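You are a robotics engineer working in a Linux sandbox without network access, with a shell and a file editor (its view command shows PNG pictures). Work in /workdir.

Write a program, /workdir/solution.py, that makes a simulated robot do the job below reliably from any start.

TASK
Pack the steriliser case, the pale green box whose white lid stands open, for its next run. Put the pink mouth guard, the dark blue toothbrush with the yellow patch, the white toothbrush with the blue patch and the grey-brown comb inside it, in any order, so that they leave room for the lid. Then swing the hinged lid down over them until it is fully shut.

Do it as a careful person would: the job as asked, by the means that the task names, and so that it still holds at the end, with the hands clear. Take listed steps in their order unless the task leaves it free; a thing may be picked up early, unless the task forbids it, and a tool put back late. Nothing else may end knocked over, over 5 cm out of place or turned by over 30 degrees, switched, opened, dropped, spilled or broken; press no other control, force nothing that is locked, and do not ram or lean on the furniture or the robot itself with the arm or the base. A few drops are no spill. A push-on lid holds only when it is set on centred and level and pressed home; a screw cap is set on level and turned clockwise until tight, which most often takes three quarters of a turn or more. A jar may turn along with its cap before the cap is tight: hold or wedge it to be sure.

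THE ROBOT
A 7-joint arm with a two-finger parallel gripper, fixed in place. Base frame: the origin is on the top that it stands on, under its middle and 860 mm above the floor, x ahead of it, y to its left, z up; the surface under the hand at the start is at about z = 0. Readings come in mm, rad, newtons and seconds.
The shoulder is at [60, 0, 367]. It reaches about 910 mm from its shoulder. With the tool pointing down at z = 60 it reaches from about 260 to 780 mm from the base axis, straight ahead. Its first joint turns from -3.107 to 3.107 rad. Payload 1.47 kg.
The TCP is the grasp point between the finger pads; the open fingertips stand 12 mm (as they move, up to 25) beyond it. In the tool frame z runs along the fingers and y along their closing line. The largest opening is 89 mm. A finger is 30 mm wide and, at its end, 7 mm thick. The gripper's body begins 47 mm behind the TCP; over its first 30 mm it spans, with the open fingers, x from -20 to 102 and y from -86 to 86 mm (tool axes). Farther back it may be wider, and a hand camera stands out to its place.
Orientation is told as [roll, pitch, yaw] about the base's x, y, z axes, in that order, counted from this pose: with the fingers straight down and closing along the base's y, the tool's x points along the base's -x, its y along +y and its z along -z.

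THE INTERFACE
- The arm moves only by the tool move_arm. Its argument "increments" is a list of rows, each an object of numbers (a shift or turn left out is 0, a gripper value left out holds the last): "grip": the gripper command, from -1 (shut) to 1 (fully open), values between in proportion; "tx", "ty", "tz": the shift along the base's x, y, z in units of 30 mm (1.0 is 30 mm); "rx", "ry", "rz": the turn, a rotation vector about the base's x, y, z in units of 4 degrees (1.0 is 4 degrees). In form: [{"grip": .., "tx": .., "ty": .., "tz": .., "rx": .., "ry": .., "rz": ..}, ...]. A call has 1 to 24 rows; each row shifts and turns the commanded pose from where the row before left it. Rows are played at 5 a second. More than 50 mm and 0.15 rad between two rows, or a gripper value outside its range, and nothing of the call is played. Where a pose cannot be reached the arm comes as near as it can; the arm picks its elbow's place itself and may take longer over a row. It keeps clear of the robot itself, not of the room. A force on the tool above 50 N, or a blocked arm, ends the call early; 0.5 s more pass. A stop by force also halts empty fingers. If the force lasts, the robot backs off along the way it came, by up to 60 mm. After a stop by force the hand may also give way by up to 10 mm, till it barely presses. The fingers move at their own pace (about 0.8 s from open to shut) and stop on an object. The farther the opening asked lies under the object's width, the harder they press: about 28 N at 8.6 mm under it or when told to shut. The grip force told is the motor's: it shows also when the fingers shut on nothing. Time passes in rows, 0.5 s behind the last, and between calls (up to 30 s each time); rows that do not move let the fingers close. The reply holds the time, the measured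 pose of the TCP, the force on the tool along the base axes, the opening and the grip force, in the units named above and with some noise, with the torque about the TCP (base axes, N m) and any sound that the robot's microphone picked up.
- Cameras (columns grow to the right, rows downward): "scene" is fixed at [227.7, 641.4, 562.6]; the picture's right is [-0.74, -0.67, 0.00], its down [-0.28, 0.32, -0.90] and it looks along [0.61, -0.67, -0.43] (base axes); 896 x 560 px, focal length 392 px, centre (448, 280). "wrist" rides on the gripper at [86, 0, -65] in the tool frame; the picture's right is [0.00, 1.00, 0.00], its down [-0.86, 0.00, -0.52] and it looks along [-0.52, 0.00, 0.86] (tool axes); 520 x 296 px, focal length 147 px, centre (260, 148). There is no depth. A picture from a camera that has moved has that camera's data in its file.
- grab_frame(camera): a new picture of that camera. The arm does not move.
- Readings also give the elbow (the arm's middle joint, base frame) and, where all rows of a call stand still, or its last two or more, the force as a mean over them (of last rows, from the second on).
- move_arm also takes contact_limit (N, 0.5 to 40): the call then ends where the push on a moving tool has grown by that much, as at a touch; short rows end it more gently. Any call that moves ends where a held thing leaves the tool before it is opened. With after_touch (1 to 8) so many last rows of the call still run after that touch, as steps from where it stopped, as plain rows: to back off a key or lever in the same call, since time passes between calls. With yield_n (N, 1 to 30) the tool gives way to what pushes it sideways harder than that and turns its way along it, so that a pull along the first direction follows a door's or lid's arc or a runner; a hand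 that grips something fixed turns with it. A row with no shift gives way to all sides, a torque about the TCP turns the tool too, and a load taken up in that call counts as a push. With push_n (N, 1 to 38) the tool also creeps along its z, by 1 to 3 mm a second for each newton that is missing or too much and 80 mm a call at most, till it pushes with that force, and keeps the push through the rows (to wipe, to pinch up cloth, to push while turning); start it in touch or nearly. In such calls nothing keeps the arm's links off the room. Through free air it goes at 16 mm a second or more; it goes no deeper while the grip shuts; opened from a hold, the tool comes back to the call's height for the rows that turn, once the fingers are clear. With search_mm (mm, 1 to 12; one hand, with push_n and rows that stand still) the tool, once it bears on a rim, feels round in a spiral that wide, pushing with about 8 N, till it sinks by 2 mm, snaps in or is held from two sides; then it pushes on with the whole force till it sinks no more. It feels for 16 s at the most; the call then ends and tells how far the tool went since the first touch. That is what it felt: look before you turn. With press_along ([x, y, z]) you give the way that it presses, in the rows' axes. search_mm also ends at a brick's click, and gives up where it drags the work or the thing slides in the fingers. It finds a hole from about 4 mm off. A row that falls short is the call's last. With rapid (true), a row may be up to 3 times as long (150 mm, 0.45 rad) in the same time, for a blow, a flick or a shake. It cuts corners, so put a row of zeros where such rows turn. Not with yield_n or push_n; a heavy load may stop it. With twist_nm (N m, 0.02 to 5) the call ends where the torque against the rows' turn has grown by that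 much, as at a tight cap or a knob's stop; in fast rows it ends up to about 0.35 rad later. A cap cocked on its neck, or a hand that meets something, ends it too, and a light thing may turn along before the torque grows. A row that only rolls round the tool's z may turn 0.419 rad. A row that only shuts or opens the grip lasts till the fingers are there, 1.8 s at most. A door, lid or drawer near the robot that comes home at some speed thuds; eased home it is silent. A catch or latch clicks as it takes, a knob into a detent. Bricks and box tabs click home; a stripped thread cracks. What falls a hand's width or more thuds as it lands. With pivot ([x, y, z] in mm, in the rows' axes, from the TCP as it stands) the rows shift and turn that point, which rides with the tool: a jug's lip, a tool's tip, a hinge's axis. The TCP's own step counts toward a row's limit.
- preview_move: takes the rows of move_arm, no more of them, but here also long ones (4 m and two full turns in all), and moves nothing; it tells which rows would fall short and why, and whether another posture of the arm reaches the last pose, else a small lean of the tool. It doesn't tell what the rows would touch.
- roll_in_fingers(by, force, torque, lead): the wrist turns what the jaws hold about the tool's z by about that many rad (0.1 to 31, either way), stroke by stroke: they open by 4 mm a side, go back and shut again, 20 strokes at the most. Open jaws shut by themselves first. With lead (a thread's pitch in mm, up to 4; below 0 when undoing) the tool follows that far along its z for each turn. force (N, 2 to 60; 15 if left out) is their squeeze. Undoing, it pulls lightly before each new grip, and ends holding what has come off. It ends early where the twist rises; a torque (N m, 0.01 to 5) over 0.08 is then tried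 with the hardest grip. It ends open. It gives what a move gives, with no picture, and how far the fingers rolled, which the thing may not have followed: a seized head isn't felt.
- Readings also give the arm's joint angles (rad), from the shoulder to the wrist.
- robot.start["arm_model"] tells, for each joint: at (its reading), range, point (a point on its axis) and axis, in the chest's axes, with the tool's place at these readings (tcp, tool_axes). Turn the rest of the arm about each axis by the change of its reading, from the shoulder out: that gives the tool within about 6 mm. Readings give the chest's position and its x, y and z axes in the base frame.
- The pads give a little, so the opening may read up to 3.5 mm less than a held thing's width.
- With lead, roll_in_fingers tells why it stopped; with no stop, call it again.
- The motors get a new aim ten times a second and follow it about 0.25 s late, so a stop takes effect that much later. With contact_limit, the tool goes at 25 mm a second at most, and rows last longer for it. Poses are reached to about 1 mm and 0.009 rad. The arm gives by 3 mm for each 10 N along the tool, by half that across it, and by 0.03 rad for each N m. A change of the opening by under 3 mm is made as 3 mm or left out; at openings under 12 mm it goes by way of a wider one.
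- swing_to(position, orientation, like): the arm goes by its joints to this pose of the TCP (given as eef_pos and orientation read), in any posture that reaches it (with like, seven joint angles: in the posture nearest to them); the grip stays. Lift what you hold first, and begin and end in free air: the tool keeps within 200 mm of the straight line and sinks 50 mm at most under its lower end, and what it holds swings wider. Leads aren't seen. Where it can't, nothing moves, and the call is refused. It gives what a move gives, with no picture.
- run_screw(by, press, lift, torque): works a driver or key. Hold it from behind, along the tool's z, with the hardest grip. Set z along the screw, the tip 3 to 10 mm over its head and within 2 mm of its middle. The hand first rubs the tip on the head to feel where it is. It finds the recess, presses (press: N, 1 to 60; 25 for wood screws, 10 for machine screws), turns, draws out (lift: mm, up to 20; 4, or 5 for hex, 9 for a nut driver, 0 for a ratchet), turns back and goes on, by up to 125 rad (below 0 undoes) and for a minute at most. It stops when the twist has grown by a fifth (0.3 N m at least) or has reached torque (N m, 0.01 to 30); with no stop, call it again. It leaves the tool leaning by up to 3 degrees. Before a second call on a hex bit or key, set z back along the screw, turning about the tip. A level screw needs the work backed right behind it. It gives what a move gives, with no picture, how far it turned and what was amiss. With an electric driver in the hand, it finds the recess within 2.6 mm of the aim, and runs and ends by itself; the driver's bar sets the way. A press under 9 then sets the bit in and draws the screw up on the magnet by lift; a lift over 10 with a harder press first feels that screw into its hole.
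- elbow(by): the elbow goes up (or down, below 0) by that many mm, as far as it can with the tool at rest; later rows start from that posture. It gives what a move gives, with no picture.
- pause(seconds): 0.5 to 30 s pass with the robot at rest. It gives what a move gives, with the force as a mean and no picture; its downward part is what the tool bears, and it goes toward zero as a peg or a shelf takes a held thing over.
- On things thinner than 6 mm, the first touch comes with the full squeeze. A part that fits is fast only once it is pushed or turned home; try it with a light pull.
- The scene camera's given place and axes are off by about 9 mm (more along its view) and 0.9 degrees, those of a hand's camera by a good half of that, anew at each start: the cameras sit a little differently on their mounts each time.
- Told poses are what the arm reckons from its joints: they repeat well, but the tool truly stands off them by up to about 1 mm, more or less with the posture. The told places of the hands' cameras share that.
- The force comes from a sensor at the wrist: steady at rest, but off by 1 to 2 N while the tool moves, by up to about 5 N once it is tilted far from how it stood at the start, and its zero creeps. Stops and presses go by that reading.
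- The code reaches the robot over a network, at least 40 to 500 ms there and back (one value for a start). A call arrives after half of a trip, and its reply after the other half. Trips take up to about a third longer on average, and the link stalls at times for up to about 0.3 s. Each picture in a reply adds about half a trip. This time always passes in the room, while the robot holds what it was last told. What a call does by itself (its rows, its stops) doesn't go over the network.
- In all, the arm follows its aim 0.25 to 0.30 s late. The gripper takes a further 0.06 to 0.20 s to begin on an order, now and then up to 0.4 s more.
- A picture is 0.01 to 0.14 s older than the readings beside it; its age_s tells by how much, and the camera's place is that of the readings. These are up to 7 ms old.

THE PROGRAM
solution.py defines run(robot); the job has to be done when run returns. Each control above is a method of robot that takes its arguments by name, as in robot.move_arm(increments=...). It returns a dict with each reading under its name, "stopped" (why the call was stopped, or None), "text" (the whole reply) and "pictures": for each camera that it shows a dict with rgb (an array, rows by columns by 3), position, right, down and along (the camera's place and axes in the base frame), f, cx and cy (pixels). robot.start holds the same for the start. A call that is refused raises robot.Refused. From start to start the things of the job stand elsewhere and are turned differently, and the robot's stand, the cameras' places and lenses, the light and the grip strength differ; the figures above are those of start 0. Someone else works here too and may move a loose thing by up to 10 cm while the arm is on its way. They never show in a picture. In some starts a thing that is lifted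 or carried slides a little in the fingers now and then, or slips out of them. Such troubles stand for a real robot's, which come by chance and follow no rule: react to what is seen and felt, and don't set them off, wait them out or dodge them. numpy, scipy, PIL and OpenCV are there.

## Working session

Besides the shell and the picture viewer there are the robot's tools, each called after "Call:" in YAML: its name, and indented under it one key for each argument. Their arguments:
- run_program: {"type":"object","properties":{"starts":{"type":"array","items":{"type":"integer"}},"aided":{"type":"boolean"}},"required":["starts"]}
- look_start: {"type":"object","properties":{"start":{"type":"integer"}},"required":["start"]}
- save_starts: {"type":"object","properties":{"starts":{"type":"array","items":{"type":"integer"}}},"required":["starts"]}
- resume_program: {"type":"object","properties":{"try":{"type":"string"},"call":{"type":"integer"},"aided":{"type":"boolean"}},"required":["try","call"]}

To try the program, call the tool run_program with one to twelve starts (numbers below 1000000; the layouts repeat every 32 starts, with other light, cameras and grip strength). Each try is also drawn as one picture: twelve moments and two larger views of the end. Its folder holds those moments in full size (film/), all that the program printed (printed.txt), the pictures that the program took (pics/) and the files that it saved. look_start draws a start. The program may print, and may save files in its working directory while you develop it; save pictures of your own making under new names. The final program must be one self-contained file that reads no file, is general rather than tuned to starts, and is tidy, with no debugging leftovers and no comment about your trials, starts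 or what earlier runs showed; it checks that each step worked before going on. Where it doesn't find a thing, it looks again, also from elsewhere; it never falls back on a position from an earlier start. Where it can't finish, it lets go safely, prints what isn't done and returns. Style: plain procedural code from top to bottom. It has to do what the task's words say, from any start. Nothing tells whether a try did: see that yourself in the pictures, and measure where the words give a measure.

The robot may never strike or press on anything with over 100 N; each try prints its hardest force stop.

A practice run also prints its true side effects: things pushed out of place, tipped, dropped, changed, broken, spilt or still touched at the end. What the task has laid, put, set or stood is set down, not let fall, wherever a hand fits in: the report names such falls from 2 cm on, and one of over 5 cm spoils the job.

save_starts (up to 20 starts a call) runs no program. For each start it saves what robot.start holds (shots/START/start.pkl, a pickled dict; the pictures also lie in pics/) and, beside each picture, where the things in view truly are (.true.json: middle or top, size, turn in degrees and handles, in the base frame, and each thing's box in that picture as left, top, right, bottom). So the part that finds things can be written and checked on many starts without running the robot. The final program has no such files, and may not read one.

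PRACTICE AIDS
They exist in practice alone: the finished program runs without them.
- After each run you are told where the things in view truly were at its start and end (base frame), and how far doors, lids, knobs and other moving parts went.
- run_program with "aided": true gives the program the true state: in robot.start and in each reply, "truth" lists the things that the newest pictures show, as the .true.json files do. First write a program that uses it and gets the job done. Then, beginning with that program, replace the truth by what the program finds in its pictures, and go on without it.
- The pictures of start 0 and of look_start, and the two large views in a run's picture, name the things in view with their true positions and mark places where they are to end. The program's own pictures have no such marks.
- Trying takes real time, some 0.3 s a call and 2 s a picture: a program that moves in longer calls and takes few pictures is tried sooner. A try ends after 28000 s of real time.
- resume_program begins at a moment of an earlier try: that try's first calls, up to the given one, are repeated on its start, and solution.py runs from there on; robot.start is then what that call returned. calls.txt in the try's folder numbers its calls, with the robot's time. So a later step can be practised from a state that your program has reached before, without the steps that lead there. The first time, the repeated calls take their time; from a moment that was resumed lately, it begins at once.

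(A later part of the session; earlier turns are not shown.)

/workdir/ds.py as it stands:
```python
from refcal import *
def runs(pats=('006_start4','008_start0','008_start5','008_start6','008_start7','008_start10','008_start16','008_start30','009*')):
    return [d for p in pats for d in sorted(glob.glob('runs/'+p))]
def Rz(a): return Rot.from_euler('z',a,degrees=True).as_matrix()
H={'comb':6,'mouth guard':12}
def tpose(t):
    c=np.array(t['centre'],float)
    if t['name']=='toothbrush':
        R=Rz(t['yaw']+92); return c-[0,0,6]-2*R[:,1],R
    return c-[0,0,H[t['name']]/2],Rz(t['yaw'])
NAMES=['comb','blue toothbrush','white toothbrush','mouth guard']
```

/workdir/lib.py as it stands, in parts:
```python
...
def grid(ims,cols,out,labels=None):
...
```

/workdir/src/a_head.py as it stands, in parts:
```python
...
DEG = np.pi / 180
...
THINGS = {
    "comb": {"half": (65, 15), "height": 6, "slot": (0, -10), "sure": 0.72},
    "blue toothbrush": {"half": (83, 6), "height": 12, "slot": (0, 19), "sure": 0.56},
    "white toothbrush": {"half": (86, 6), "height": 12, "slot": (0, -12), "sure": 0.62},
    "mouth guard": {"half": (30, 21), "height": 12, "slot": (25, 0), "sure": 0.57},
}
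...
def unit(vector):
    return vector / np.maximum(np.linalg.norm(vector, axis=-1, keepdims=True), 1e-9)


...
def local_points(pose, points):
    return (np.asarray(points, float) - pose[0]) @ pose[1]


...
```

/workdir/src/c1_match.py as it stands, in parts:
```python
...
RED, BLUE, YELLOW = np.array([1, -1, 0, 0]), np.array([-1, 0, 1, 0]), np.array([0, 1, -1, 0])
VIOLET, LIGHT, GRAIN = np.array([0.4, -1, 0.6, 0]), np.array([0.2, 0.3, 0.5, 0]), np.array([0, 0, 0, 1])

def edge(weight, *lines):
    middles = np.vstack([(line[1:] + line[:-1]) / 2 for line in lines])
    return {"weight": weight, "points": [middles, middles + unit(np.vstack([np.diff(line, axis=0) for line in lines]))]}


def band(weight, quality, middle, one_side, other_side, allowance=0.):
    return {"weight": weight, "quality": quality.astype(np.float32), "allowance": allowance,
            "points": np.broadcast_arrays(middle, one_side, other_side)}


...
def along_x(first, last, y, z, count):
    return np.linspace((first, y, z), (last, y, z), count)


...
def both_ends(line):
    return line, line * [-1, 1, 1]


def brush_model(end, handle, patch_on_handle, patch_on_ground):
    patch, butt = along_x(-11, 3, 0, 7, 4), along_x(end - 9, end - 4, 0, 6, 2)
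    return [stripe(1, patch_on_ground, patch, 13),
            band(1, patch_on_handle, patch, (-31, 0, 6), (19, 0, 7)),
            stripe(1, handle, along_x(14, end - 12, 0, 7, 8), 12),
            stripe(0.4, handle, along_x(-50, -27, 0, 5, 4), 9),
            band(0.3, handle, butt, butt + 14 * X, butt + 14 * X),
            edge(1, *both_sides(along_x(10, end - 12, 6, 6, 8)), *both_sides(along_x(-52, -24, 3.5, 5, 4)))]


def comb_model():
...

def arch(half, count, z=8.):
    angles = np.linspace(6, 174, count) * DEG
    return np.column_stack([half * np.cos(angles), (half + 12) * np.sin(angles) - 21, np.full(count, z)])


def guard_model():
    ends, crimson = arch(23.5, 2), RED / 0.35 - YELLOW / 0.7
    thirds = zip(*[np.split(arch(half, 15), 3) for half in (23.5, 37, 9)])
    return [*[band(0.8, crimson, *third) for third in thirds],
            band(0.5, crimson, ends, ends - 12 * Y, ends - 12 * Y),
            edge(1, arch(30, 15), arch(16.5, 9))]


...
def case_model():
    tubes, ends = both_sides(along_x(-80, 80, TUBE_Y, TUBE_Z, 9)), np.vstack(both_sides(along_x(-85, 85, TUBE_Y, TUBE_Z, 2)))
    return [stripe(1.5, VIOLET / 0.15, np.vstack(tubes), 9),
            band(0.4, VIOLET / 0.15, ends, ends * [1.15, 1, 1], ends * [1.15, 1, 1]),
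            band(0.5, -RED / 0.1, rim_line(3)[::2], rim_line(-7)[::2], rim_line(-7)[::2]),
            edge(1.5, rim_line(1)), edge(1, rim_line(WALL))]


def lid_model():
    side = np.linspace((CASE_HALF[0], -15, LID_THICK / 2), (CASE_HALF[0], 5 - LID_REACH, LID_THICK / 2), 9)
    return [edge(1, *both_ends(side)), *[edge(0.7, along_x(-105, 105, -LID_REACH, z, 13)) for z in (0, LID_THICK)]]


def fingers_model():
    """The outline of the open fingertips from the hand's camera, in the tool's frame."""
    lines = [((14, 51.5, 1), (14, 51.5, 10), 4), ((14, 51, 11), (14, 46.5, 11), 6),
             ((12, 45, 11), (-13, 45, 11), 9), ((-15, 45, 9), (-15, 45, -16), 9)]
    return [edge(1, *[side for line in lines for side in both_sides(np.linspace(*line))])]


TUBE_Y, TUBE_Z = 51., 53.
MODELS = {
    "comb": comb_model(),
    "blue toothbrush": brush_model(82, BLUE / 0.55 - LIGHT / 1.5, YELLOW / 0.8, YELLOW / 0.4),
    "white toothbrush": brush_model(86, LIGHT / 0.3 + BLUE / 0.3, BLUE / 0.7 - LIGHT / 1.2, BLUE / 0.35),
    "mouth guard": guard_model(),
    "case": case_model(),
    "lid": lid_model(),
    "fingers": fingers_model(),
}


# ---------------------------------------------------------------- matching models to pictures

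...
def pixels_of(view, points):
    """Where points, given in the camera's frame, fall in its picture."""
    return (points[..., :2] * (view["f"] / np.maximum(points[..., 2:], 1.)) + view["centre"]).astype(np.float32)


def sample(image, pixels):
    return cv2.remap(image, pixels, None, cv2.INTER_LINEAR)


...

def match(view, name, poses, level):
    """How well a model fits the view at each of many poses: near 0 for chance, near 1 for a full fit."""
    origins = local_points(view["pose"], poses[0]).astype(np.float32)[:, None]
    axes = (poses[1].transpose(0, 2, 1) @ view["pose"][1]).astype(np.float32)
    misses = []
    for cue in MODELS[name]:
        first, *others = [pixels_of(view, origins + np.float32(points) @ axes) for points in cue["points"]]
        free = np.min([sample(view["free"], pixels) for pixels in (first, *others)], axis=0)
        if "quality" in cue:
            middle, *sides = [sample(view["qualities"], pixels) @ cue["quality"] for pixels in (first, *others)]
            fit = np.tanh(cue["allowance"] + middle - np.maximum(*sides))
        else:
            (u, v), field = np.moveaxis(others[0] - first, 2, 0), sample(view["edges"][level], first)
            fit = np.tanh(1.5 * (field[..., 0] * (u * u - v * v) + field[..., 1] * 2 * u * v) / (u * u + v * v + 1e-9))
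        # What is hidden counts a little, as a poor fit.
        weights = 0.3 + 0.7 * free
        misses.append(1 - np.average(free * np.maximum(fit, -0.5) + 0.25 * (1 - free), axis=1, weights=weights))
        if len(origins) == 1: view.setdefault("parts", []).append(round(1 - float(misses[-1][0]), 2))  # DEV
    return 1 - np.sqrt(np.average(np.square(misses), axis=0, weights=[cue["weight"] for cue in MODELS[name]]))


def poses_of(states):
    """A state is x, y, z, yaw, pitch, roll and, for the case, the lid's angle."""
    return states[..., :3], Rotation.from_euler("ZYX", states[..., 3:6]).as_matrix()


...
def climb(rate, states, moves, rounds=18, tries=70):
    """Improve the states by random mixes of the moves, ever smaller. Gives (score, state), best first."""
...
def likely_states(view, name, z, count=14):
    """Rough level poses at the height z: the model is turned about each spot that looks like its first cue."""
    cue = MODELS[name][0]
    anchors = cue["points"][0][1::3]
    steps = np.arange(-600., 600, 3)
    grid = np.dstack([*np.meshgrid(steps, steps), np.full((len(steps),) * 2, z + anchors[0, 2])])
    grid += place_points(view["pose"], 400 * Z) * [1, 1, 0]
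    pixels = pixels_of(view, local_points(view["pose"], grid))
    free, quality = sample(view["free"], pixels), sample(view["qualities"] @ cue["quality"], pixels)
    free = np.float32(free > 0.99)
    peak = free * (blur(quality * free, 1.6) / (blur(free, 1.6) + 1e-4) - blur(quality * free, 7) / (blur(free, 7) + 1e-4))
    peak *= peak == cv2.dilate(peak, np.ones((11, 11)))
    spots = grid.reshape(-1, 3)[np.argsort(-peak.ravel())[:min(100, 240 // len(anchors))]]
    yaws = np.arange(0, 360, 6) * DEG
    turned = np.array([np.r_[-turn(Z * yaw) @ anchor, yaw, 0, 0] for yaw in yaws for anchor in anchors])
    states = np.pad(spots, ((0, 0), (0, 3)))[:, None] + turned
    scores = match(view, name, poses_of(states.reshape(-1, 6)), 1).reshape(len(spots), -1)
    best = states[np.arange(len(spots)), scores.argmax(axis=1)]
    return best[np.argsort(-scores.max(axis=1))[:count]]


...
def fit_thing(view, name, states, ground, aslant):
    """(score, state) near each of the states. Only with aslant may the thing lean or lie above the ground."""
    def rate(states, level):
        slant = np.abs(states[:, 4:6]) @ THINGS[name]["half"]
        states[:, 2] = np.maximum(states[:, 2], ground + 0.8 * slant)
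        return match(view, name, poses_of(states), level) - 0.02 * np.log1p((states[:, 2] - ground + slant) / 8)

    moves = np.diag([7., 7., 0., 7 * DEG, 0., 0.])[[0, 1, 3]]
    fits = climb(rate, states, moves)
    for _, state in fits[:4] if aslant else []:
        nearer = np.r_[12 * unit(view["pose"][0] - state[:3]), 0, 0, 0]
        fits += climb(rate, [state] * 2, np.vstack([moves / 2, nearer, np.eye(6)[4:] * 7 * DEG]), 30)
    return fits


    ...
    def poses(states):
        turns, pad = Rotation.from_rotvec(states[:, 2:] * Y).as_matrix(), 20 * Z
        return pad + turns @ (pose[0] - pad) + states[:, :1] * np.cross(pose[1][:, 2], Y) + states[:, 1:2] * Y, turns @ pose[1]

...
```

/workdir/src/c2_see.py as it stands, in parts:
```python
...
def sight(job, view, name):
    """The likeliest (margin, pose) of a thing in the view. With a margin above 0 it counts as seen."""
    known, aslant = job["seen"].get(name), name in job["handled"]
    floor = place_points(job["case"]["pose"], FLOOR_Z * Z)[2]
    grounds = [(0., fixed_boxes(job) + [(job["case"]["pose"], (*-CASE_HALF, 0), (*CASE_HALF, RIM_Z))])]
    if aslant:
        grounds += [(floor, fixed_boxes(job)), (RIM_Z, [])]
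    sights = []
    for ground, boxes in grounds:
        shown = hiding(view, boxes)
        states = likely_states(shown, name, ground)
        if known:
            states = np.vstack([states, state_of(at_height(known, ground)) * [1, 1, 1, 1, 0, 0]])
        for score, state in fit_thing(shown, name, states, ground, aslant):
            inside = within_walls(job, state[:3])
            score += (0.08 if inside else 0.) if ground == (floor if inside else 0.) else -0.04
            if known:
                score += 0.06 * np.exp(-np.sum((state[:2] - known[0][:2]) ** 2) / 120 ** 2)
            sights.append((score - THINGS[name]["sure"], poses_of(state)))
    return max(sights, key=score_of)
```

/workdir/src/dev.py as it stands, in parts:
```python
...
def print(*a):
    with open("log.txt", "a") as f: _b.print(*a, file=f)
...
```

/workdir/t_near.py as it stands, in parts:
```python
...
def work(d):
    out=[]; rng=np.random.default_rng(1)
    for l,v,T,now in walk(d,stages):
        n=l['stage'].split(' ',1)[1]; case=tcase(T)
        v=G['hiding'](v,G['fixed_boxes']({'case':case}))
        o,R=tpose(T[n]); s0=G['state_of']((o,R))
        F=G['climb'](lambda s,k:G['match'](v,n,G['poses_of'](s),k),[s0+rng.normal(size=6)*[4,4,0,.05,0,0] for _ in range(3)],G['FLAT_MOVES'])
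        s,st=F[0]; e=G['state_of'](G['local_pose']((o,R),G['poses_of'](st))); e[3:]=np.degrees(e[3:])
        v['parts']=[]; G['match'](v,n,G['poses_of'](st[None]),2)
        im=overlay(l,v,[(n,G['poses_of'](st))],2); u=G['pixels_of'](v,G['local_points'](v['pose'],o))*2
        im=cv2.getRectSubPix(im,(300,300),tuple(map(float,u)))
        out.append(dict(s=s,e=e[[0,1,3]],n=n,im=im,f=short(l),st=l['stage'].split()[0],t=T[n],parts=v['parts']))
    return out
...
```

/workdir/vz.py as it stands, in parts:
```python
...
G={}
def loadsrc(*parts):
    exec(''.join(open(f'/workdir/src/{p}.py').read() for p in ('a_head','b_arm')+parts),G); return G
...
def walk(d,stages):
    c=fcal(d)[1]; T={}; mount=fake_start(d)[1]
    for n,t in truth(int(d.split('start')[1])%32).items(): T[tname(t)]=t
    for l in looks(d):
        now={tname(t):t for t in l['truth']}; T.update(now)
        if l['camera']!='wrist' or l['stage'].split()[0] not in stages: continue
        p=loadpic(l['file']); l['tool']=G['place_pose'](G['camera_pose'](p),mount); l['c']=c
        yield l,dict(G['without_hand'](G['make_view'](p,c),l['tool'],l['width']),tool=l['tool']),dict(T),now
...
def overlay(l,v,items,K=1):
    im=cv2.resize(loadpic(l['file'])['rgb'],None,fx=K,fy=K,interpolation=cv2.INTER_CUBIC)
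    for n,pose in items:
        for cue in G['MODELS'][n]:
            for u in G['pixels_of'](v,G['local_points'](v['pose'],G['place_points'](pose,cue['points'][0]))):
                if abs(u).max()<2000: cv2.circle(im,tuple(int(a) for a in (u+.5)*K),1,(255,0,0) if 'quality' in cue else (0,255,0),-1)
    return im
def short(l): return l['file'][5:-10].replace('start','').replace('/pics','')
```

View /workdir/v/m.jpg

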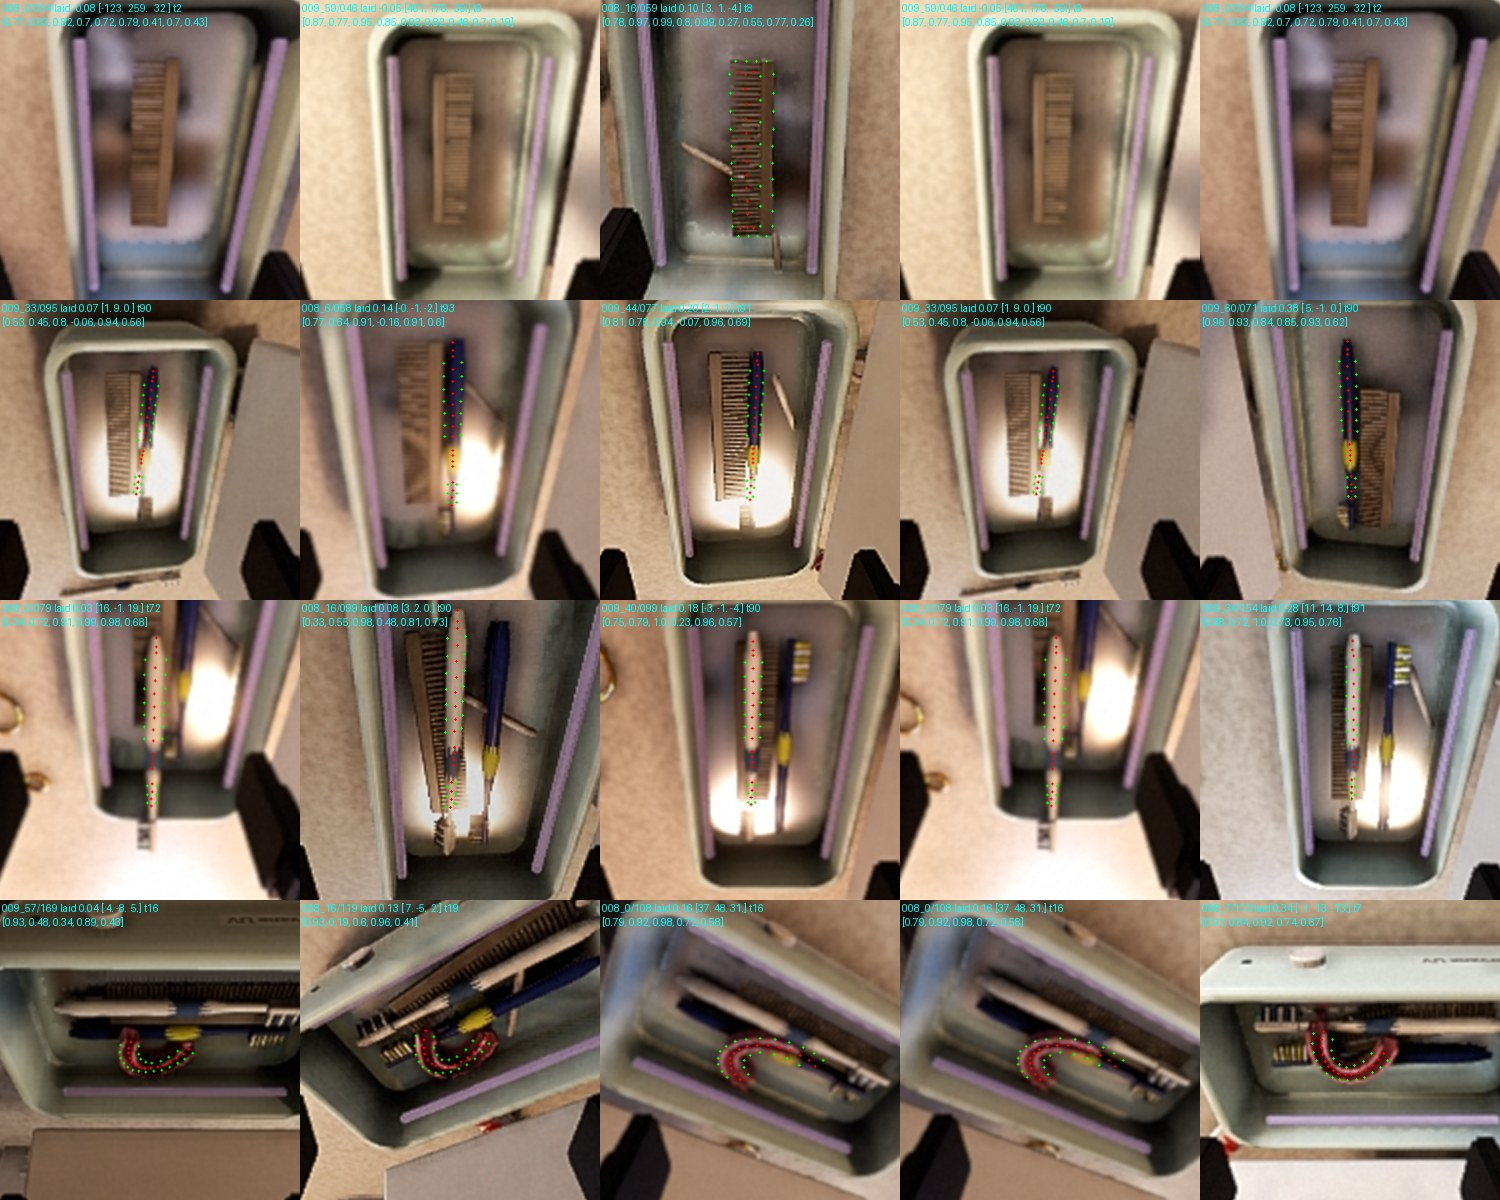

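View /workdir/v/m2.jpg

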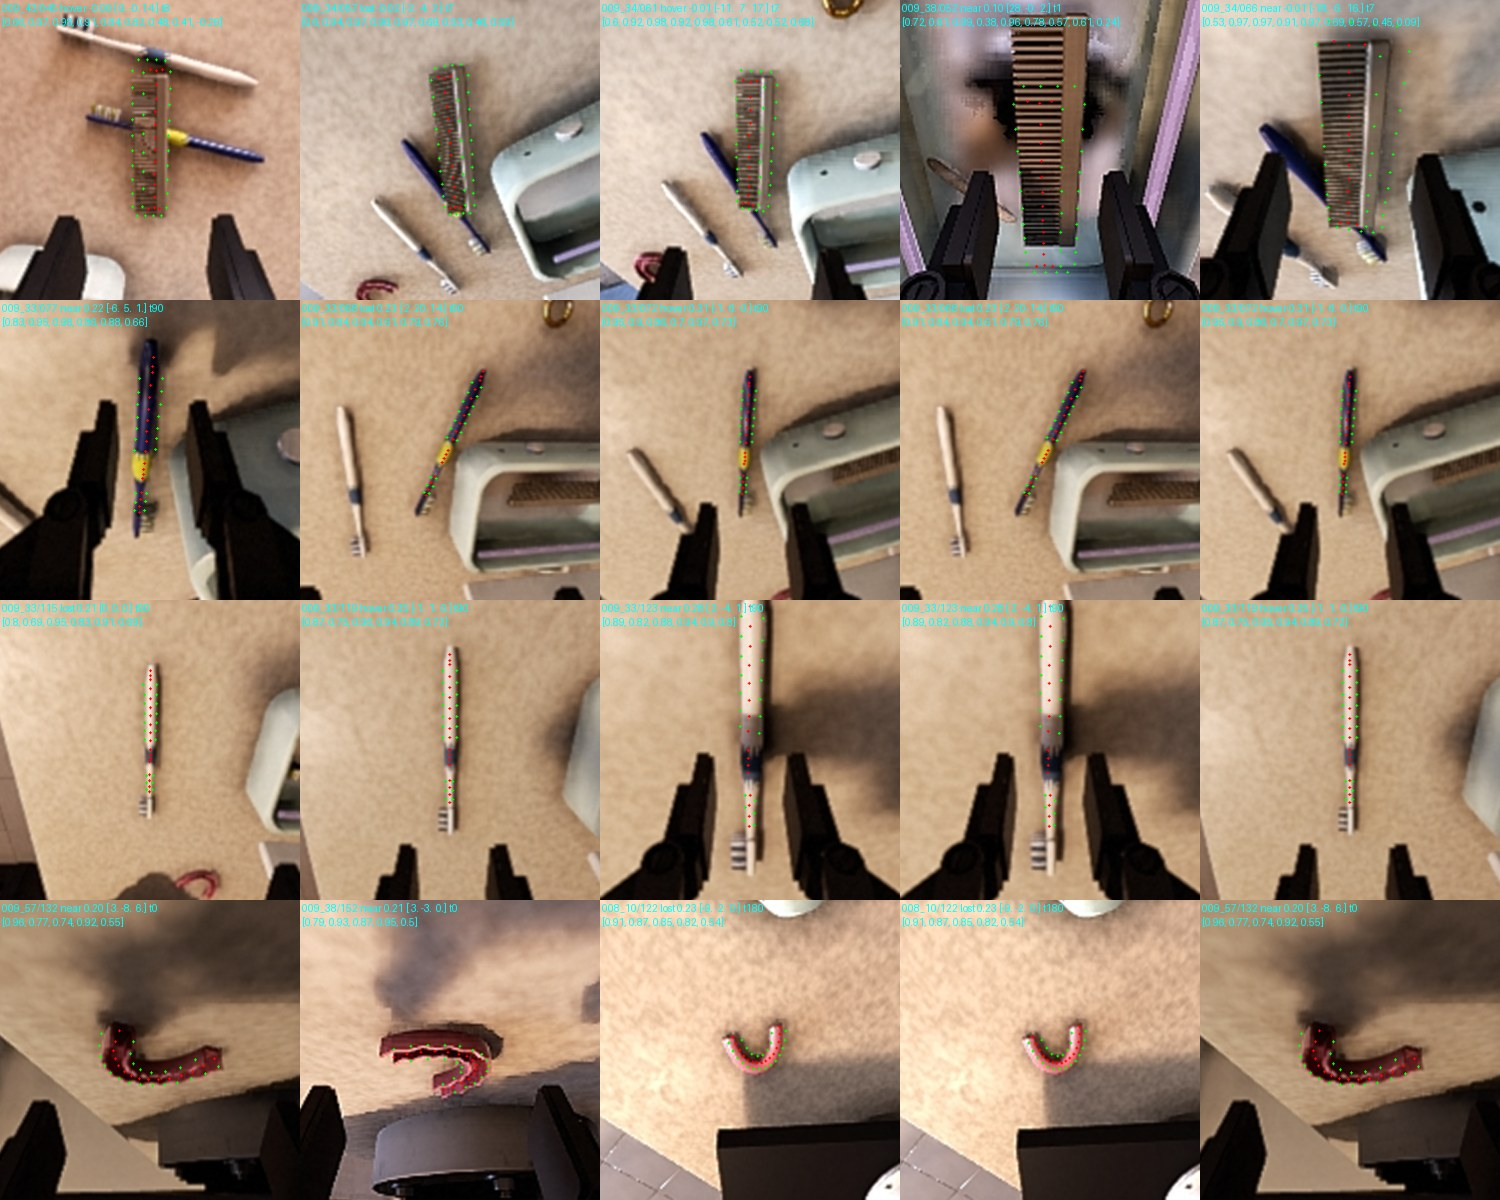

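```bash
cd /workdir && cat > t_comb.py <<'E'
from vz import *
from multiprocessing import Pool
loadsrc('c1_match','c2_see'); cv2.setNumThreads(1)
want={'009_start43':['045','049'],'009_start34':['040','046','061','066'],'009_start38':['060'],'009_start59':['046'],'008_start0':['059','039','038','037','036']}
def work(d):
    out=[]; rng=np.random.default_rng(1); n='comb'
    for l,v,T,now in walk('runs/'+d,['lost','hover','near','laid']):
        if l['file'][-13:-10] not in want[d] or n not in l['stage']: continue
        o,R=tpose(T[n]); s0=G['state_of']((o,R))
        S=[s0+rng.normal(size=6)*[2,2,2,.02,.12,.15]+[0,0,0,np.pi*(k%2),0,0] for k in range(40)]
        s,st=G['climb'](lambda s,k:G['match'](v,n,G['poses_of'](s),k),S,np.diag([3,3,3,.03,.06,.08]),50)[0]
        P=G['poses_of'](st); v['parts']=[]; G['match'](v,n,(P[0][None],P[1][None]),2)
        im=overlay(l,v,[(n,P)],3); u=G['pixels_of'](v,G['local_points'](v['pose'],o))*3
        im=cv2.getRectSubPix(im,(300,480),tuple(map(float,u-[0,30])))
        out.append(dict(s=s,e=np.r_[(P[0]-o)@P[1],np.degrees(st[4:])],im=im,f=short(l),t=T[n],parts=v['parts']))
    return out
if __name__=='__main__':
    S=sum(Pool(2).map(work,want),[])[:10]
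    grid([r['im'] for r in S],5,'v/m.jpg',['%s %.2f %s t%d\n%s'%(r['f'],r['s'],r['e'].round(),r['t']['tilt'],r['parts']) for r in S])
    for r in S: print(r['f'],round(r['s'],2),r['e'].round(),r['t']['tilt'],r['parts'])
E
export OMP_NUM_THREADS=1; python t_comb.py
```

```text
009_43/045 0.65 [-9.  6. 24. 25. 16.] 8 [0.65, 0.83, 0.97, 0.91, 0.81, 0.95, 0.53, 0.54, 0.04]
009_43/049 0.72 [-19.   8.   1. -19.  -9.] 8 [0.86, 0.85, 0.98, 0.89, 0.93, 0.81, 0.59, 0.61, 0.07]
009_34/040 0.79 [ -4.   7.  18. -34.   3.] 11 [0.89, 0.95, 0.98, 0.92, 0.84, 0.94, 0.69, 0.62, 0.5]
009_34/046 0.73 [ -2.   7.  -4.  18. -45.] 11 [0.84, 0.91, 0.97, 0.95, 0.97, 0.79, 0.65, 0.58, -0.18]
009_34/061 0.66 [ -3.   4.  -1. -10.   9.] 7 [0.61, 0.95, 0.97, 0.92, 0.97, 0.7, 0.53, 0.54, 0.76]
009_34/066 0.7 [ 2.  1. -3. -7.  0.] 7 [0.55, 0.98, 0.97, 0.91, 0.98, 0.69, 0.76, 0.62, 0.75]
009_59/046 0.54 [ 1. -3. 20.  3. -4.] 0 [0.45, 0.46, 0.98, 0.95, 0.99, 0.86, 0.55, 0.57, -0.27]
```

View /workdir/v/m.jpg

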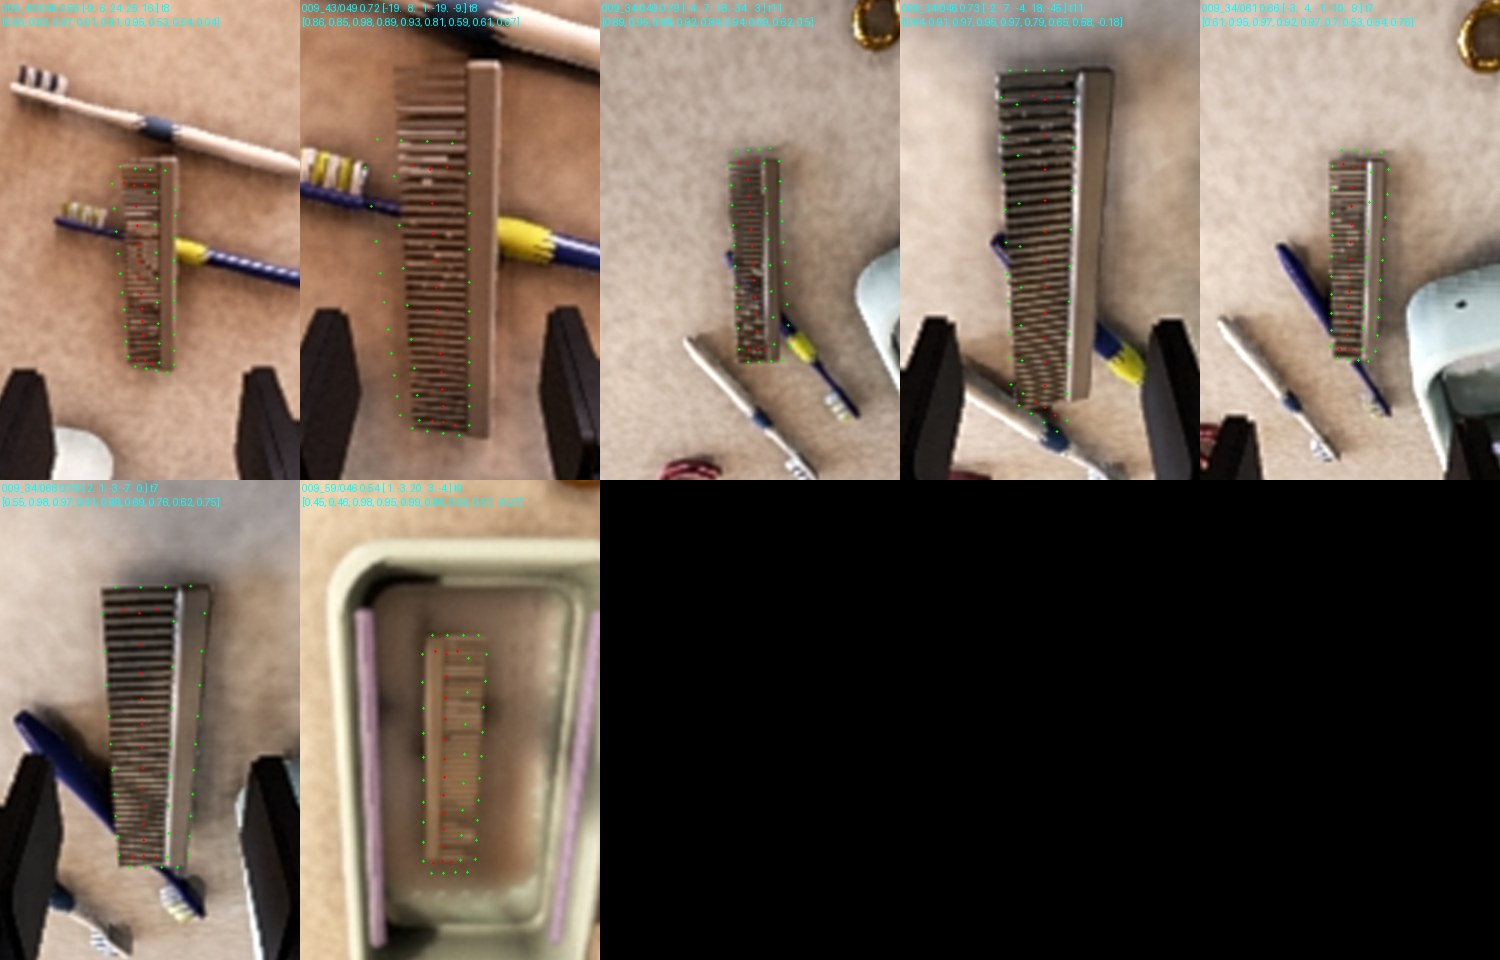

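```bash
cd /workdir && python - <<'E'
s=open('src/c1_match.py').read()
s=s.replace('''def edge(weight, *lines):
    middles = np.vstack([(line[1:] + line[:-1]) / 2 for line in lines])
    return {"weight": weight, "points": [middles, middles + unit(np.vstack([np.diff(line, axis=0) for line in lines]))]}
''','''def edge(weight, *lines, gain=1.5):
    middles = np.vstack([(line[1:] + line[:-1]) / 2 for line in lines])
    along = unit(np.vstack([np.diff(line, axis=0) for line in lines]))
    return {"weight": weight, "gain": gain, "points": [middles, middles + along]}
''')
s=s.replace('''def arch(half''','''def near_comb_model():
    """The comb from so near that its single teeth show."""
    teeth, tips = along_x(-58, 58, -11, 4, 12), np.vstack(both_ends(np.linspace((61, -9, 4), (61, 1, 4), 2)))
    return [edge(1.2, *[np.linspace(tooth - 3 * Y, tooth + 13 * Y, 3) for tooth in teeth], gain=3),
            edge(1.4, along_x(-63, 63, 15, 5, 11), along_x(-63, 63, 6, 6, 11), gain=3),
            edge(0.5, *both_ends(np.linspace((65, 6, 5), (65, 14, 5), 3)), gain=3),
            band(0.7, 1.5 * GRAIN, teeth, teeth - 9 * Y, teeth - 9 * Y),
            band(0.5, 1.5 * GRAIN, tips, tips * [1.17, 1, 1], tips * [1.17, 1, 1])]


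def arch(half''')
old=s[s.index("MODELS = {"):s.index("# ---------------------------------------------------------------- matching")]
new='''MODELS = {
    "comb": [comb_model(), near_comb_model()],
    "blue toothbrush": [brush_model(82, BLUE / 0.55 - LIGHT / 1.5, YELLOW / 0.8, YELLOW / 0.4)],
    "white toothbrush": [brush_model(86, LIGHT / 0.3 + BLUE / 0.3, BLUE / 0.7 - LIGHT / 1.2, BLUE / 0.35)],
    "mouth guard": [guard_model()],
    "case": [case_model()],
    "lid": [lid_model()],
    "fingers": [fingers_model()],
}


'''
s=s.replace(old,new)
old=s[s.index("def match("):s.index("def poses_of")]
new='''def cue_fit(view, cue, origins, axes, level):
    """How well one cue holds at each of many poses, given in the camera's frame."""
    first, *others = [pixels_of(view, origins + np.float32(points) @ axes) for points in cue["points"]]
    free = np.min([sample(view["free"], pixels) for pixels in (first, *others)], axis=0)
    if "quality" in cue:
        middle, *sides = [sample(view["qualities"], pixels) @ cue["quality"] for pixels in (first, *others)]
        fit = np.tanh(cue["allowance"] + middle - np.maximum(*sides))
    else:
        (u, v), field = np.moveaxis(others[0] - first, 2, 0), sample(view["edges"][level], first)
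        fit = np.tanh(cue["gain"] * (field[..., 0] * (u * u - v * v) + field[..., 1] * 2 * u * v) / (u * u + v * v + 1e-9))
    # What is hidden counts a little, as a poor fit.
    return np.average(free * np.maximum(fit, -0.5) + 0.25 * (1 - free), axis=1, weights=0.3 + 0.7 * free)


def match(view, name, poses, level):
    """How well a thing's best model fits the view at each of many poses: near 0 for chance, near 1 for a full fit."""
    origins = local_points(view["pose"], poses[0]).astype(np.float32)[:, None]
    axes = (poses[1].transpose(0, 2, 1) @ view["pose"][1]).astype(np.float32)
    scores = []
    for model in MODELS[name]:
        misses = [(1 - cue_fit(view, cue, origins, axes, level)) ** 2 for cue in model]
        scores.append(1 - np.sqrt(np.average(misses, axis=0, weights=[cue["weight"] for cue in model])))
        if len(origins) == 1 and scores[-1] == max(scores): view["parts"] = [round(1 - float(m[0]) ** .5, 2) for m in misses]  # DEV
    return np.max(scores, axis=0)


'''
s=s.replace(old,new)
s=s.replace('''        slant = np.abs(states[:, 4:6]) @ THINGS[name]["half"]
        states[:, 2] = np.maximum(states[:, 2], ground + 0.8 * slant)
''','''        states[:, 2] = np.maximum(states[:, 2], ground + 0.8 * np.abs(states[:, 4:6]) @ THINGS[name]["half"])
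        slant = np.abs(states[:, 4:6]).sum(axis=1) * THINGS[name]["half"][0]
''')
s=s.replace('''        fits += climb(rate, [state] * 2, np.vstack([moves / 2, nearer, np.eye(6)[4:] * 7 * DEG]), 30)
''','''        leaning = [state + rise * nearer + pitch * tilts[0] for rise, pitch in ((0, 0), (1, -1), (1, 1), (3, -3), (3, 3))]
        fits += climb(rate, leaning, np.vstack([moves / 2, nearer, tilts]), 30, 50)
''').replace('''    for _, state in fits[:4] if aslant else []:''','''    tilts = np.eye(6)[4:] * 6 * DEG * unit(np.array(THINGS[name]["half"]))[:, None]
    for _, state in fits[:4] if aslant else []:''')
open('src/c1_match.py','w').write(s)
for f in ('t_det.py','t_near.py'):
    t=open(f).read().replace("G['FLAT_MOVES']","np.diag([7.,7.,0.,.122,0.,0.])[[0,1,3]]"); open(f,'w').write(t)
E
export OMP_NUM_THREADS=1; python t_comb.py; python t_det.py comb survey;python t_det.py comb hover;python t_det.py comb near; python t_held.py | head -1; python t_laid.py laid;  python t_laid.py lost,hover,near
```

```text
multiprocessing.pool.RemoteTraceback: 
"""
Traceback (most recent call last):
  File "/workdir/t_comb.py", line 13, in work
    im=overlay(l,v,[(n,P)],3); u=G['pixels_of'](v,G['local_points'](v['pose'],o))*3
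  File "/workdir/vz.py", line 32, in overlay
    for u in G['pixels_of'](v,G['local_points'](v['pose'],G['place_points'](pose,cue['points'][0]))):
                                                                                 ~~~^^^^^^^^^^
TypeError: list indices must be integers or slices, not str
"""

The above exception was the direct cause of the following exception:

Traceback (most recent call last):
  File "/workdir/t_comb.py", line 18, in <module>
    S=sum(Pool(2).map(work,want),[])[:10]
          ~~~~~~~~~~~^^^^^^^^^^^
TypeError: list indices must be integers or slices, not str
multiprocessing.pool.RemoteTraceback: 
"""
Traceback (most recent call last):
  File "/workdir/t_det.py", line 13, in work
    F=G['climb'](lambda s,k:G['match'](v,n,G['poses_of'](s),k),G['likely_states'](v,n,0.),np.diag([7.,7.,0.,.122,0.,0.])[[0,1,3]])
                                                               ~~~~~~~~~~~~~~~~~~^^^^^^^^
  File "<string>", line 554, in likely_states
TypeError: list indices must be integers or slices, not str
"""

The above exception was the direct cause of the following exception:

Traceback (most recent call last):
  File "/workdir/t_det.py", line 23, in <module>
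    t=time.time(); A=sum(Pool(2).map(work,runs()),[]); print('time',time.time()-t,len(A)); ims=[];lab=[]
                         ~~~~~~~~~~~^^^^^^^^^^^^^
TypeError: list indices must be integers or slices, not str
multiprocessing.pool.RemoteTraceback: 
"""
Traceback (most recent call last):
  File "/workdir/t_det.py", line 13, in work
    F=G['climb'](lambda s,k:G['match'](v,n,G['poses_of'](s),k),G['likely_states'](v,n,0.),np.diag([7.,7.,0.,.122,0.,0.])[[0,1,3]])
                                                               ~~~~~~~~~~~~~~~~~~^^^^^^^^
  File "<string>", line 554, in likely_states
TypeError: list indices must be integers or slices, not str
"""

The above exception was the direct cause of the following exception:

Traceback (most recent call last):
  File "/workdir/t_det.py", line 23, in <module>
    t=time.time(); A=sum(Pool(2).map(work,runs()),[]); print('time',time.time()-t,len(A)); ims=[];lab=[]
                         ~~~~~~~~~~~^^^^^^^^^^^^^
TypeError: list indices must be integers or slices, not str
multiprocessing.pool.RemoteTraceback: 
"""
Traceback (most recent call last):
  File "/workdir/t_det.py", line 13, in work
    F=G['climb'](lambda s,k:G['match'](v,n,G['poses_of'](s),k),G['likely_states'](v,n,0.),np.diag([7.,7.,0.,.122,0.,0.])[[0,1,3]])
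                                                               ~~~~~~~~~~~~~~~~~~^^^^^^^^
  File "<string>", line 554, in likely_states
TypeError: list indices must be integers or slices, not str
"""

The above exception was the direct cause of the following exception:

Traceback (most recent call last):
  File "/workdir/t_det.py", line 23, in <module>
    t=time.time(); A=sum(Pool(2).map(work,runs()),[]); print('time',time.time()-t,len(A)); ims=[];lab=[]
                         ~~~~~~~~~~~^^^^^^^^^^^^^
TypeError: list indices must be integers or slices, not str
multiprocessing.pool.RemoteTraceback: 
"""
Traceback (most recent call last):
  File "/workdir/t_held.py", line 22, in work
    im=overlay(l,v,[(n,P)],2)[150:590,420:620]
       ~~~~~~~^^^^^^^^^^^^^^^
  File "/workdir/vz.py", line 32, in overlay
    for u in G['pixels_of'](v,G['local_points'](v['pose'],G['place_points'](pose,cue['points'][0]))):
                                                                                 ~~~^^^^^^^^^^
TypeError: list indices must be integers or slices, not str
"""

The above exception was the direct cause of the following exception:

Traceback (most recent call last):
  File "/workdir/t_held.py", line 26, in <module>
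    A=sum(Pool(2).map(work,runs(sys.argv[1:] or ['009*'])),[]); S=[]
          ~~~~~~~~~~~^^^^^^^^^^^^^^^^^^^^^^^^^^^^^^^^^^^^^
TypeError: list indices must be integers or slices, not str
multiprocessing.pool.RemoteTraceback: 
"""
Traceback (most recent call last):
  File "/workdir/t_laid.py", line 11, in work
    t=time.time(); s,P=G['sight'](job,v,n); t=time.time()-t
                       ~~~~~~~~~~^^^^^^^^^
  File "<string>", line 661, in sight
  File "<string>", line 554, in likely_states
TypeError: list indices must be integers or slices, not str
"""

The above exception was the direct cause of the following exception:

Traceback (most recent call last):
  File "/workdir/t_laid.py", line 19, in <module>
    A=sum(Pool(2).map(work,runs()),[]); S=[]; print(q([r['dt'] for r in A]))
          ~~~~~~~~~~~^^^^^^^^^^^^^
TypeError: list indices must be integers or slices, not str
multiprocessing.pool.RemoteTraceback: 
"""
Traceback (most recent call last):
  File "/workdir/t_laid.py", line 11, in work
    t=time.time(); s,P=G['sight'](job,v,n); t=time.time()-t
                       ~~~~~~~~~~^^^^^^^^^
  File "<string>", line 661, in sight
  File "<string>", line 554, in likely_states
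TypeError: list indices must be integers or slices, not str
"""

The above exception was the direct cause of the following exception:

Traceback (most recent call last):
  File "/workdir/t_laid.py", line 19, in <module>
    A=sum(Pool(2).map(work,runs()),[]); S=[]; print(q([r['dt'] for r in A]))
          ~~~~~~~~~~~^^^^^^^^^^^^^
TypeError: list indices must be integers or slices, not str
```

```bash
cd /workdir && sed -i 's/    cue = MODELS\[name\]\[0\]$/    cue = MODELS[name][0][0]/' src/c1_match.py && sed -i "s/for cue in G\['MODELS'\]\[n\]:/for cue in G['MODELS'][n][0]:/" vz.py && cat > py <<'E'
#!/bin/sh
OMP_NUM_THREADS=1 python "$@" 2>/tmp/err.txt || { grep -v '^ *[~^]*$' /tmp/err.txt | grep -v multiprocessing | sed '/^The above/,$d' | tail -7; exit 1; }
E
chmod +x py
./py t_comb.py && ./py t_det.py comb survey && ./py t_det.py comb hover && ./py t_det.py comb near && ./py t_held.py | head -1 && ./py t_laid.py laid &&  ./py t_laid.py lost,hover,near
```

```text
009_43/045 0.69 [ 0.  2.  2.  5. 13.] 8 [0.55, 0.72, 0.92, 0.79, 0.78]
009_43/049 0.85 [-2.  0. -9. -7.  1.] 8 [0.78, 0.91, 0.92, 0.88, 0.85]
009_34/040 0.79 [ -4.   7.  18. -34.   3.] 11 [0.89, 0.95, 0.98, 0.92, 0.84, 0.94, 0.69, 0.62, 0.5]
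009_34/046 0.73 [ -2.   7.  -4.  18. -45.] 11 [0.84, 0.91, 0.97, 0.95, 0.97, 0.79, 0.65, 0.58, -0.18]
009_34/061 0.66 [ -3.   4.  -1. -10.   9.] 7 [0.61, 0.95, 0.97, 0.92, 0.97, 0.7, 0.53, 0.54, 0.76]
009_34/066 0.76 [ -1.   1.  -6. -11.   4.] 7 [0.59, 0.92, 0.81, 0.89, 0.9]
009_59/046 0.66 [ -4.  -3.   6.   7. -18.] 0 [0.46, 0.84, 0.74, 0.75, 0.8]
time 18.349141120910645 60
comb 34 
 true [0.63 0.73 0.82 0.84 0.86 0.88 0.9  0.91 0.91] 
 false [0.49 0.52 0.53 0.55 0.58 0.61 0.62 0.63 0.64]
 per run [('start7', 0.75, 0.59), ('start34', 0.84, 0.64), ('start49', 0.84, 0.62), ('start59', 0.87, 0.64)]
 err [-0.4  1.  -0.1] [2.2 3.4 0.6] [ 7.4 10.7  1.2]
time 7.868829965591431 22
comb 22 
 true [0.76 0.79 0.79 0.82 0.85 0.87 0.88 0.88 0.88] 
 false [0.48 0.5  0.51 0.54 0.58 0.61 0.63 0.65 0.69]
 per run [('start38', 0.81, 0.69), ('start4', 0.83, 0.63), ('start6', 0.79, 0.58), ('start30', 0.87, 0.65)]
 err [-0.6  0.4 -0.1] [1.8 1.1 0.5] [4.2 3.6 1. ]
time 5.012221336364746 13
comb 13 
 true [0.   0.46 0.77 0.78 0.82 0.85 0.87 0.87 0.88] 
 false [0.56 0.56 0.56 0.59 0.63 0.64 0.67 0.69 0.71]
 per run [('start43', 0.0, 0.67), ('start44', 0.78, 0.71), ('start33', 0.82, 0.67), ('start49', 0.77, 0.6)]
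 err [-0.3 -0.4  0.1] [1.6 2.  0.6] [4.1 6.8 0.9]
comb 28 [0.53 0.64 0.66 0.68 0.72 0.74 0.77 0.78 0.78] [ 0.6 -0.4 -0.   0.2] [6.6 0.7 0.3 0.9] [34.2  1.9  0.9  3.3]
[1.02 1.04 1.05 1.07 1.09 1.12 3.21 3.25 3.32]
comb 18 [0.1  0.11 0.12 0.13 0.16 0.17 0.19 0.19 0.2 ] [-0.3  0.1  0.2] [2.6 1.1 1.4] false [-0.1, -0.05]
blue toothbrush 20 [0.07 0.13 0.19 0.35 0.38 0.4  0.45 0.46 0.46] [-0.1 -1.5 -0.4] [1.6 3.  1. ] false []
white toothbrush 20 [0.03 0.1  0.15 0.23 0.37 0.39 0.4  0.41 0.42] [-1.2 -0.2 -1.5] [7.2 1.2 7.3] false [-0.03, 0.26]
mouth guard 17 [0.05 0.11 0.16 0.28 0.33 0.39 0.39 0.4  0.41] [ 1.5  0.2 -5. ] [5.3 7.  7.6] false [0.15]
[1.06 1.06 1.07 1.1  1.13 3.25 3.33 3.4  3.42]
comb 18 [-0.06 -0.03 -0.02  0.02  0.08  0.18  0.2   0.21  0.23] [-0.5  1.6  1.2] [5.3 1.8 6.7] false []
blue toothbrush 7 [0.2  0.21 0.21 0.27 0.34 0.36 0.38 0.38 0.38] [-1.   2.2  2.9] [1.5 5.9 6.2] false []
white toothbrush 3 [0.19 0.2  0.2  0.2  0.21 0.23 0.24 0.25 0.25] [0.6 0.5 0. ] [1.3 0.2 0. ] false []
mouth guard 20 [0.2  0.21 0.23 0.25 0.28 0.34 0.36 0.36 0.37] [-1.1  0.1  1.5] [3.1 3.7 2.7] false []
```

```bash
cd /workdir && python - <<'E'
s=open('src/c1_match.py').read()
s=s.replace('''    patch, butt = along_x(-11, 3, 0, 7, 4), along_x(end - 9, end - 4, 0, 6, 2)
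''','''    head, patch, butt = along_x(7 - end, 22 - end, 0, 7, 3), along_x(-11, 3, 0, 7, 4), along_x(end - 9, end - 4, 0, 6, 2)
''').replace('''            band(0.3, handle, butt, butt + 14 * X, butt + 14 * X),
''','''            band(0.3, handle, butt, butt + 14 * X, butt + 14 * X),
            band(0.3, 1.5 * GRAIN, head, (-end - 9, 4, 7), (-end - 9, -4, 7)),
''')
open('src/c1_match.py','w').write(s)
s=open('src/c2_see.py').read()
s=s.replace("0.06 * np.exp(-np.sum((state[:2] - known[0][:2]) ** 2) / 120 ** 2)","0.11 * np.exp(-np.sum((state[:2] - known[0][:2]) ** 2) / 130 ** 2)")
open('src/c2_see.py','w').write(s)
E
./py t_det.py blue,white survey && ./py t_det.py blue,white hover,near && ./py t_held.py && ./py t_laid.py lost,hover,near && ./py t_laid.py laid
```

```text
time 12.435077667236328 120
blue toothbrush 37 
 true [0.   0.28 0.57 0.73 0.77 0.83 0.86 0.88 0.89] 
 false [0.28 0.29 0.3  0.31 0.33 0.34 0.4  0.43 0.45]
 per run [('start6', 0.67, 0.33), ('start59', 0.77, 0.42), ('start49', 0.76, 0.39), ('start40', 0.74, 0.34)]
 err [ 0.7 -2.2 -0.3] [2.2 2.2 0.6] [4.7 7.6 1.8]
white toothbrush 42 
 true [0.   0.02 0.34 0.45 0.7  0.79 0.82 0.84 0.86] 
 false [0.3  0.33 0.34 0.37 0.42 0.44 0.51 0.52 0.6 ]
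 per run [('start6', 0.64, 0.51), ('start57', 0.62, 0.43), ('start43', 0.82, 0.6), ('start7', 0.78, 0.52)]
 err [0.7 0.2 0.6] [2.6 2.2 2. ] [ 7.7  4.8 10.6]
time 9.013760805130005 72
blue toothbrush 38 
 true [0.35 0.73 0.77 0.83 0.85 0.88 0.9  0.9  0.92] 
 false [0.29 0.31 0.31 0.33 0.35 0.36 0.37 0.4  0.41]
 per run [('start38', 0.87, 0.41), ('start44', 0.88, 0.41), ('start57', 0.88, 0.4), ('start7', 0.86, 0.37)]
 err [-0.9 -1.7 -0.2] [2.4 2.  1.2] [8.7 6.2 4.2]
white toothbrush 34 
 true [0.65 0.7  0.73 0.76 0.81 0.83 0.85 0.86 0.86] 
 false [0.3  0.31 0.32 0.34 0.36 0.4  0.42 0.44 0.46]
 per run [('start4', 0.74, 0.4), ('start59', 0.75, 0.4), ('start49', 0.83, 0.45), ('start44', 0.81, 0.42)]
 err [-0.9 -0.2  0. ] [1.3 1.  0.5] [3.5 4.  1.5]
comb 28 [0.53 0.64 0.66 0.68 0.72 0.74 0.77 0.78 0.78] [ 0.6 -0.4 -0.   0.2] [6.6 0.7 0.3 0.9] [34.2  1.9  0.9  3.3]
blue toothbrush 25 [0.37 0.4  0.4  0.48 0.5  0.51 0.53 0.55 0.56] [-2.8  0.  -0.1 -0.1] [4.2 0.8 0.5 0.9] [9.8 2.8 2.5 3.4]
white toothbrush 24 [0.23 0.26 0.33 0.37 0.44 0.47 0.51 0.53 0.55] [ 1.2 -1.  -0.2 -1. ] [2.3 0.9 0.3 1.3] [7.9 2.8 0.8 5.4]
mouth guard 23 [0.4  0.45 0.45 0.51 0.56 0.6  0.62 0.63 0.64] [ 1.2 -0.2 -0.1 -2.4] [3.9 1.5 1.5 4.3] [10.7  3.5  6.  15.9]
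[1.02 1.03 1.04 1.06 1.16 3.12 3.16 3.24 3.25]
comb 18 [-0.01  0.02  0.03  0.07  0.13  0.23  0.25  0.26  0.28] [-0.5  1.6  1.2] [5.3 1.8 6.7] false []
blue toothbrush 7 [0.28 0.3  0.31 0.34 0.39 0.41 0.43 0.43 0.43] [-1.7  1.1  0.2] [1.5 4.1 0.6] false []
white toothbrush 3 [0.25 0.25 0.25 0.26 0.26 0.29 0.3  0.3  0.31] [0.6 0.5 0. ] [1.3 0.2 0. ] false []
mouth guard 20 [0.25 0.26 0.28 0.3  0.33 0.39 0.4  0.41 0.42] [-1.1  0.1  1.5] [3.1 3.7 2.7] false []
[0.95 0.98 1.03 1.07 1.16 1.23 3.12 3.13 3.26]
comb 18 [0.15 0.16 0.16 0.18 0.21 0.22 0.24 0.24 0.25] [-0.3  0.1  0.2] [2.6 1.1 1.4] false [-0.06, -0.05]
blue toothbrush 20 [0.1  0.17 0.21 0.35 0.4  0.43 0.47 0.48 0.49] [ 3.8 -1.4  4.6] [4.2 3.9 6.3] false []
white toothbrush 20 [-0.02  0.04  0.12  0.22  0.32  0.35  0.35  0.36  0.36] [-2.  -0.3 -2.9] [5.1 1.2 5.2] false []
mouth guard 17 [0.1  0.16 0.21 0.33 0.38 0.43 0.44 0.45 0.46] [ 1.5  0.2 -5. ] [5.3 7.  7.6] false [0.2]
```

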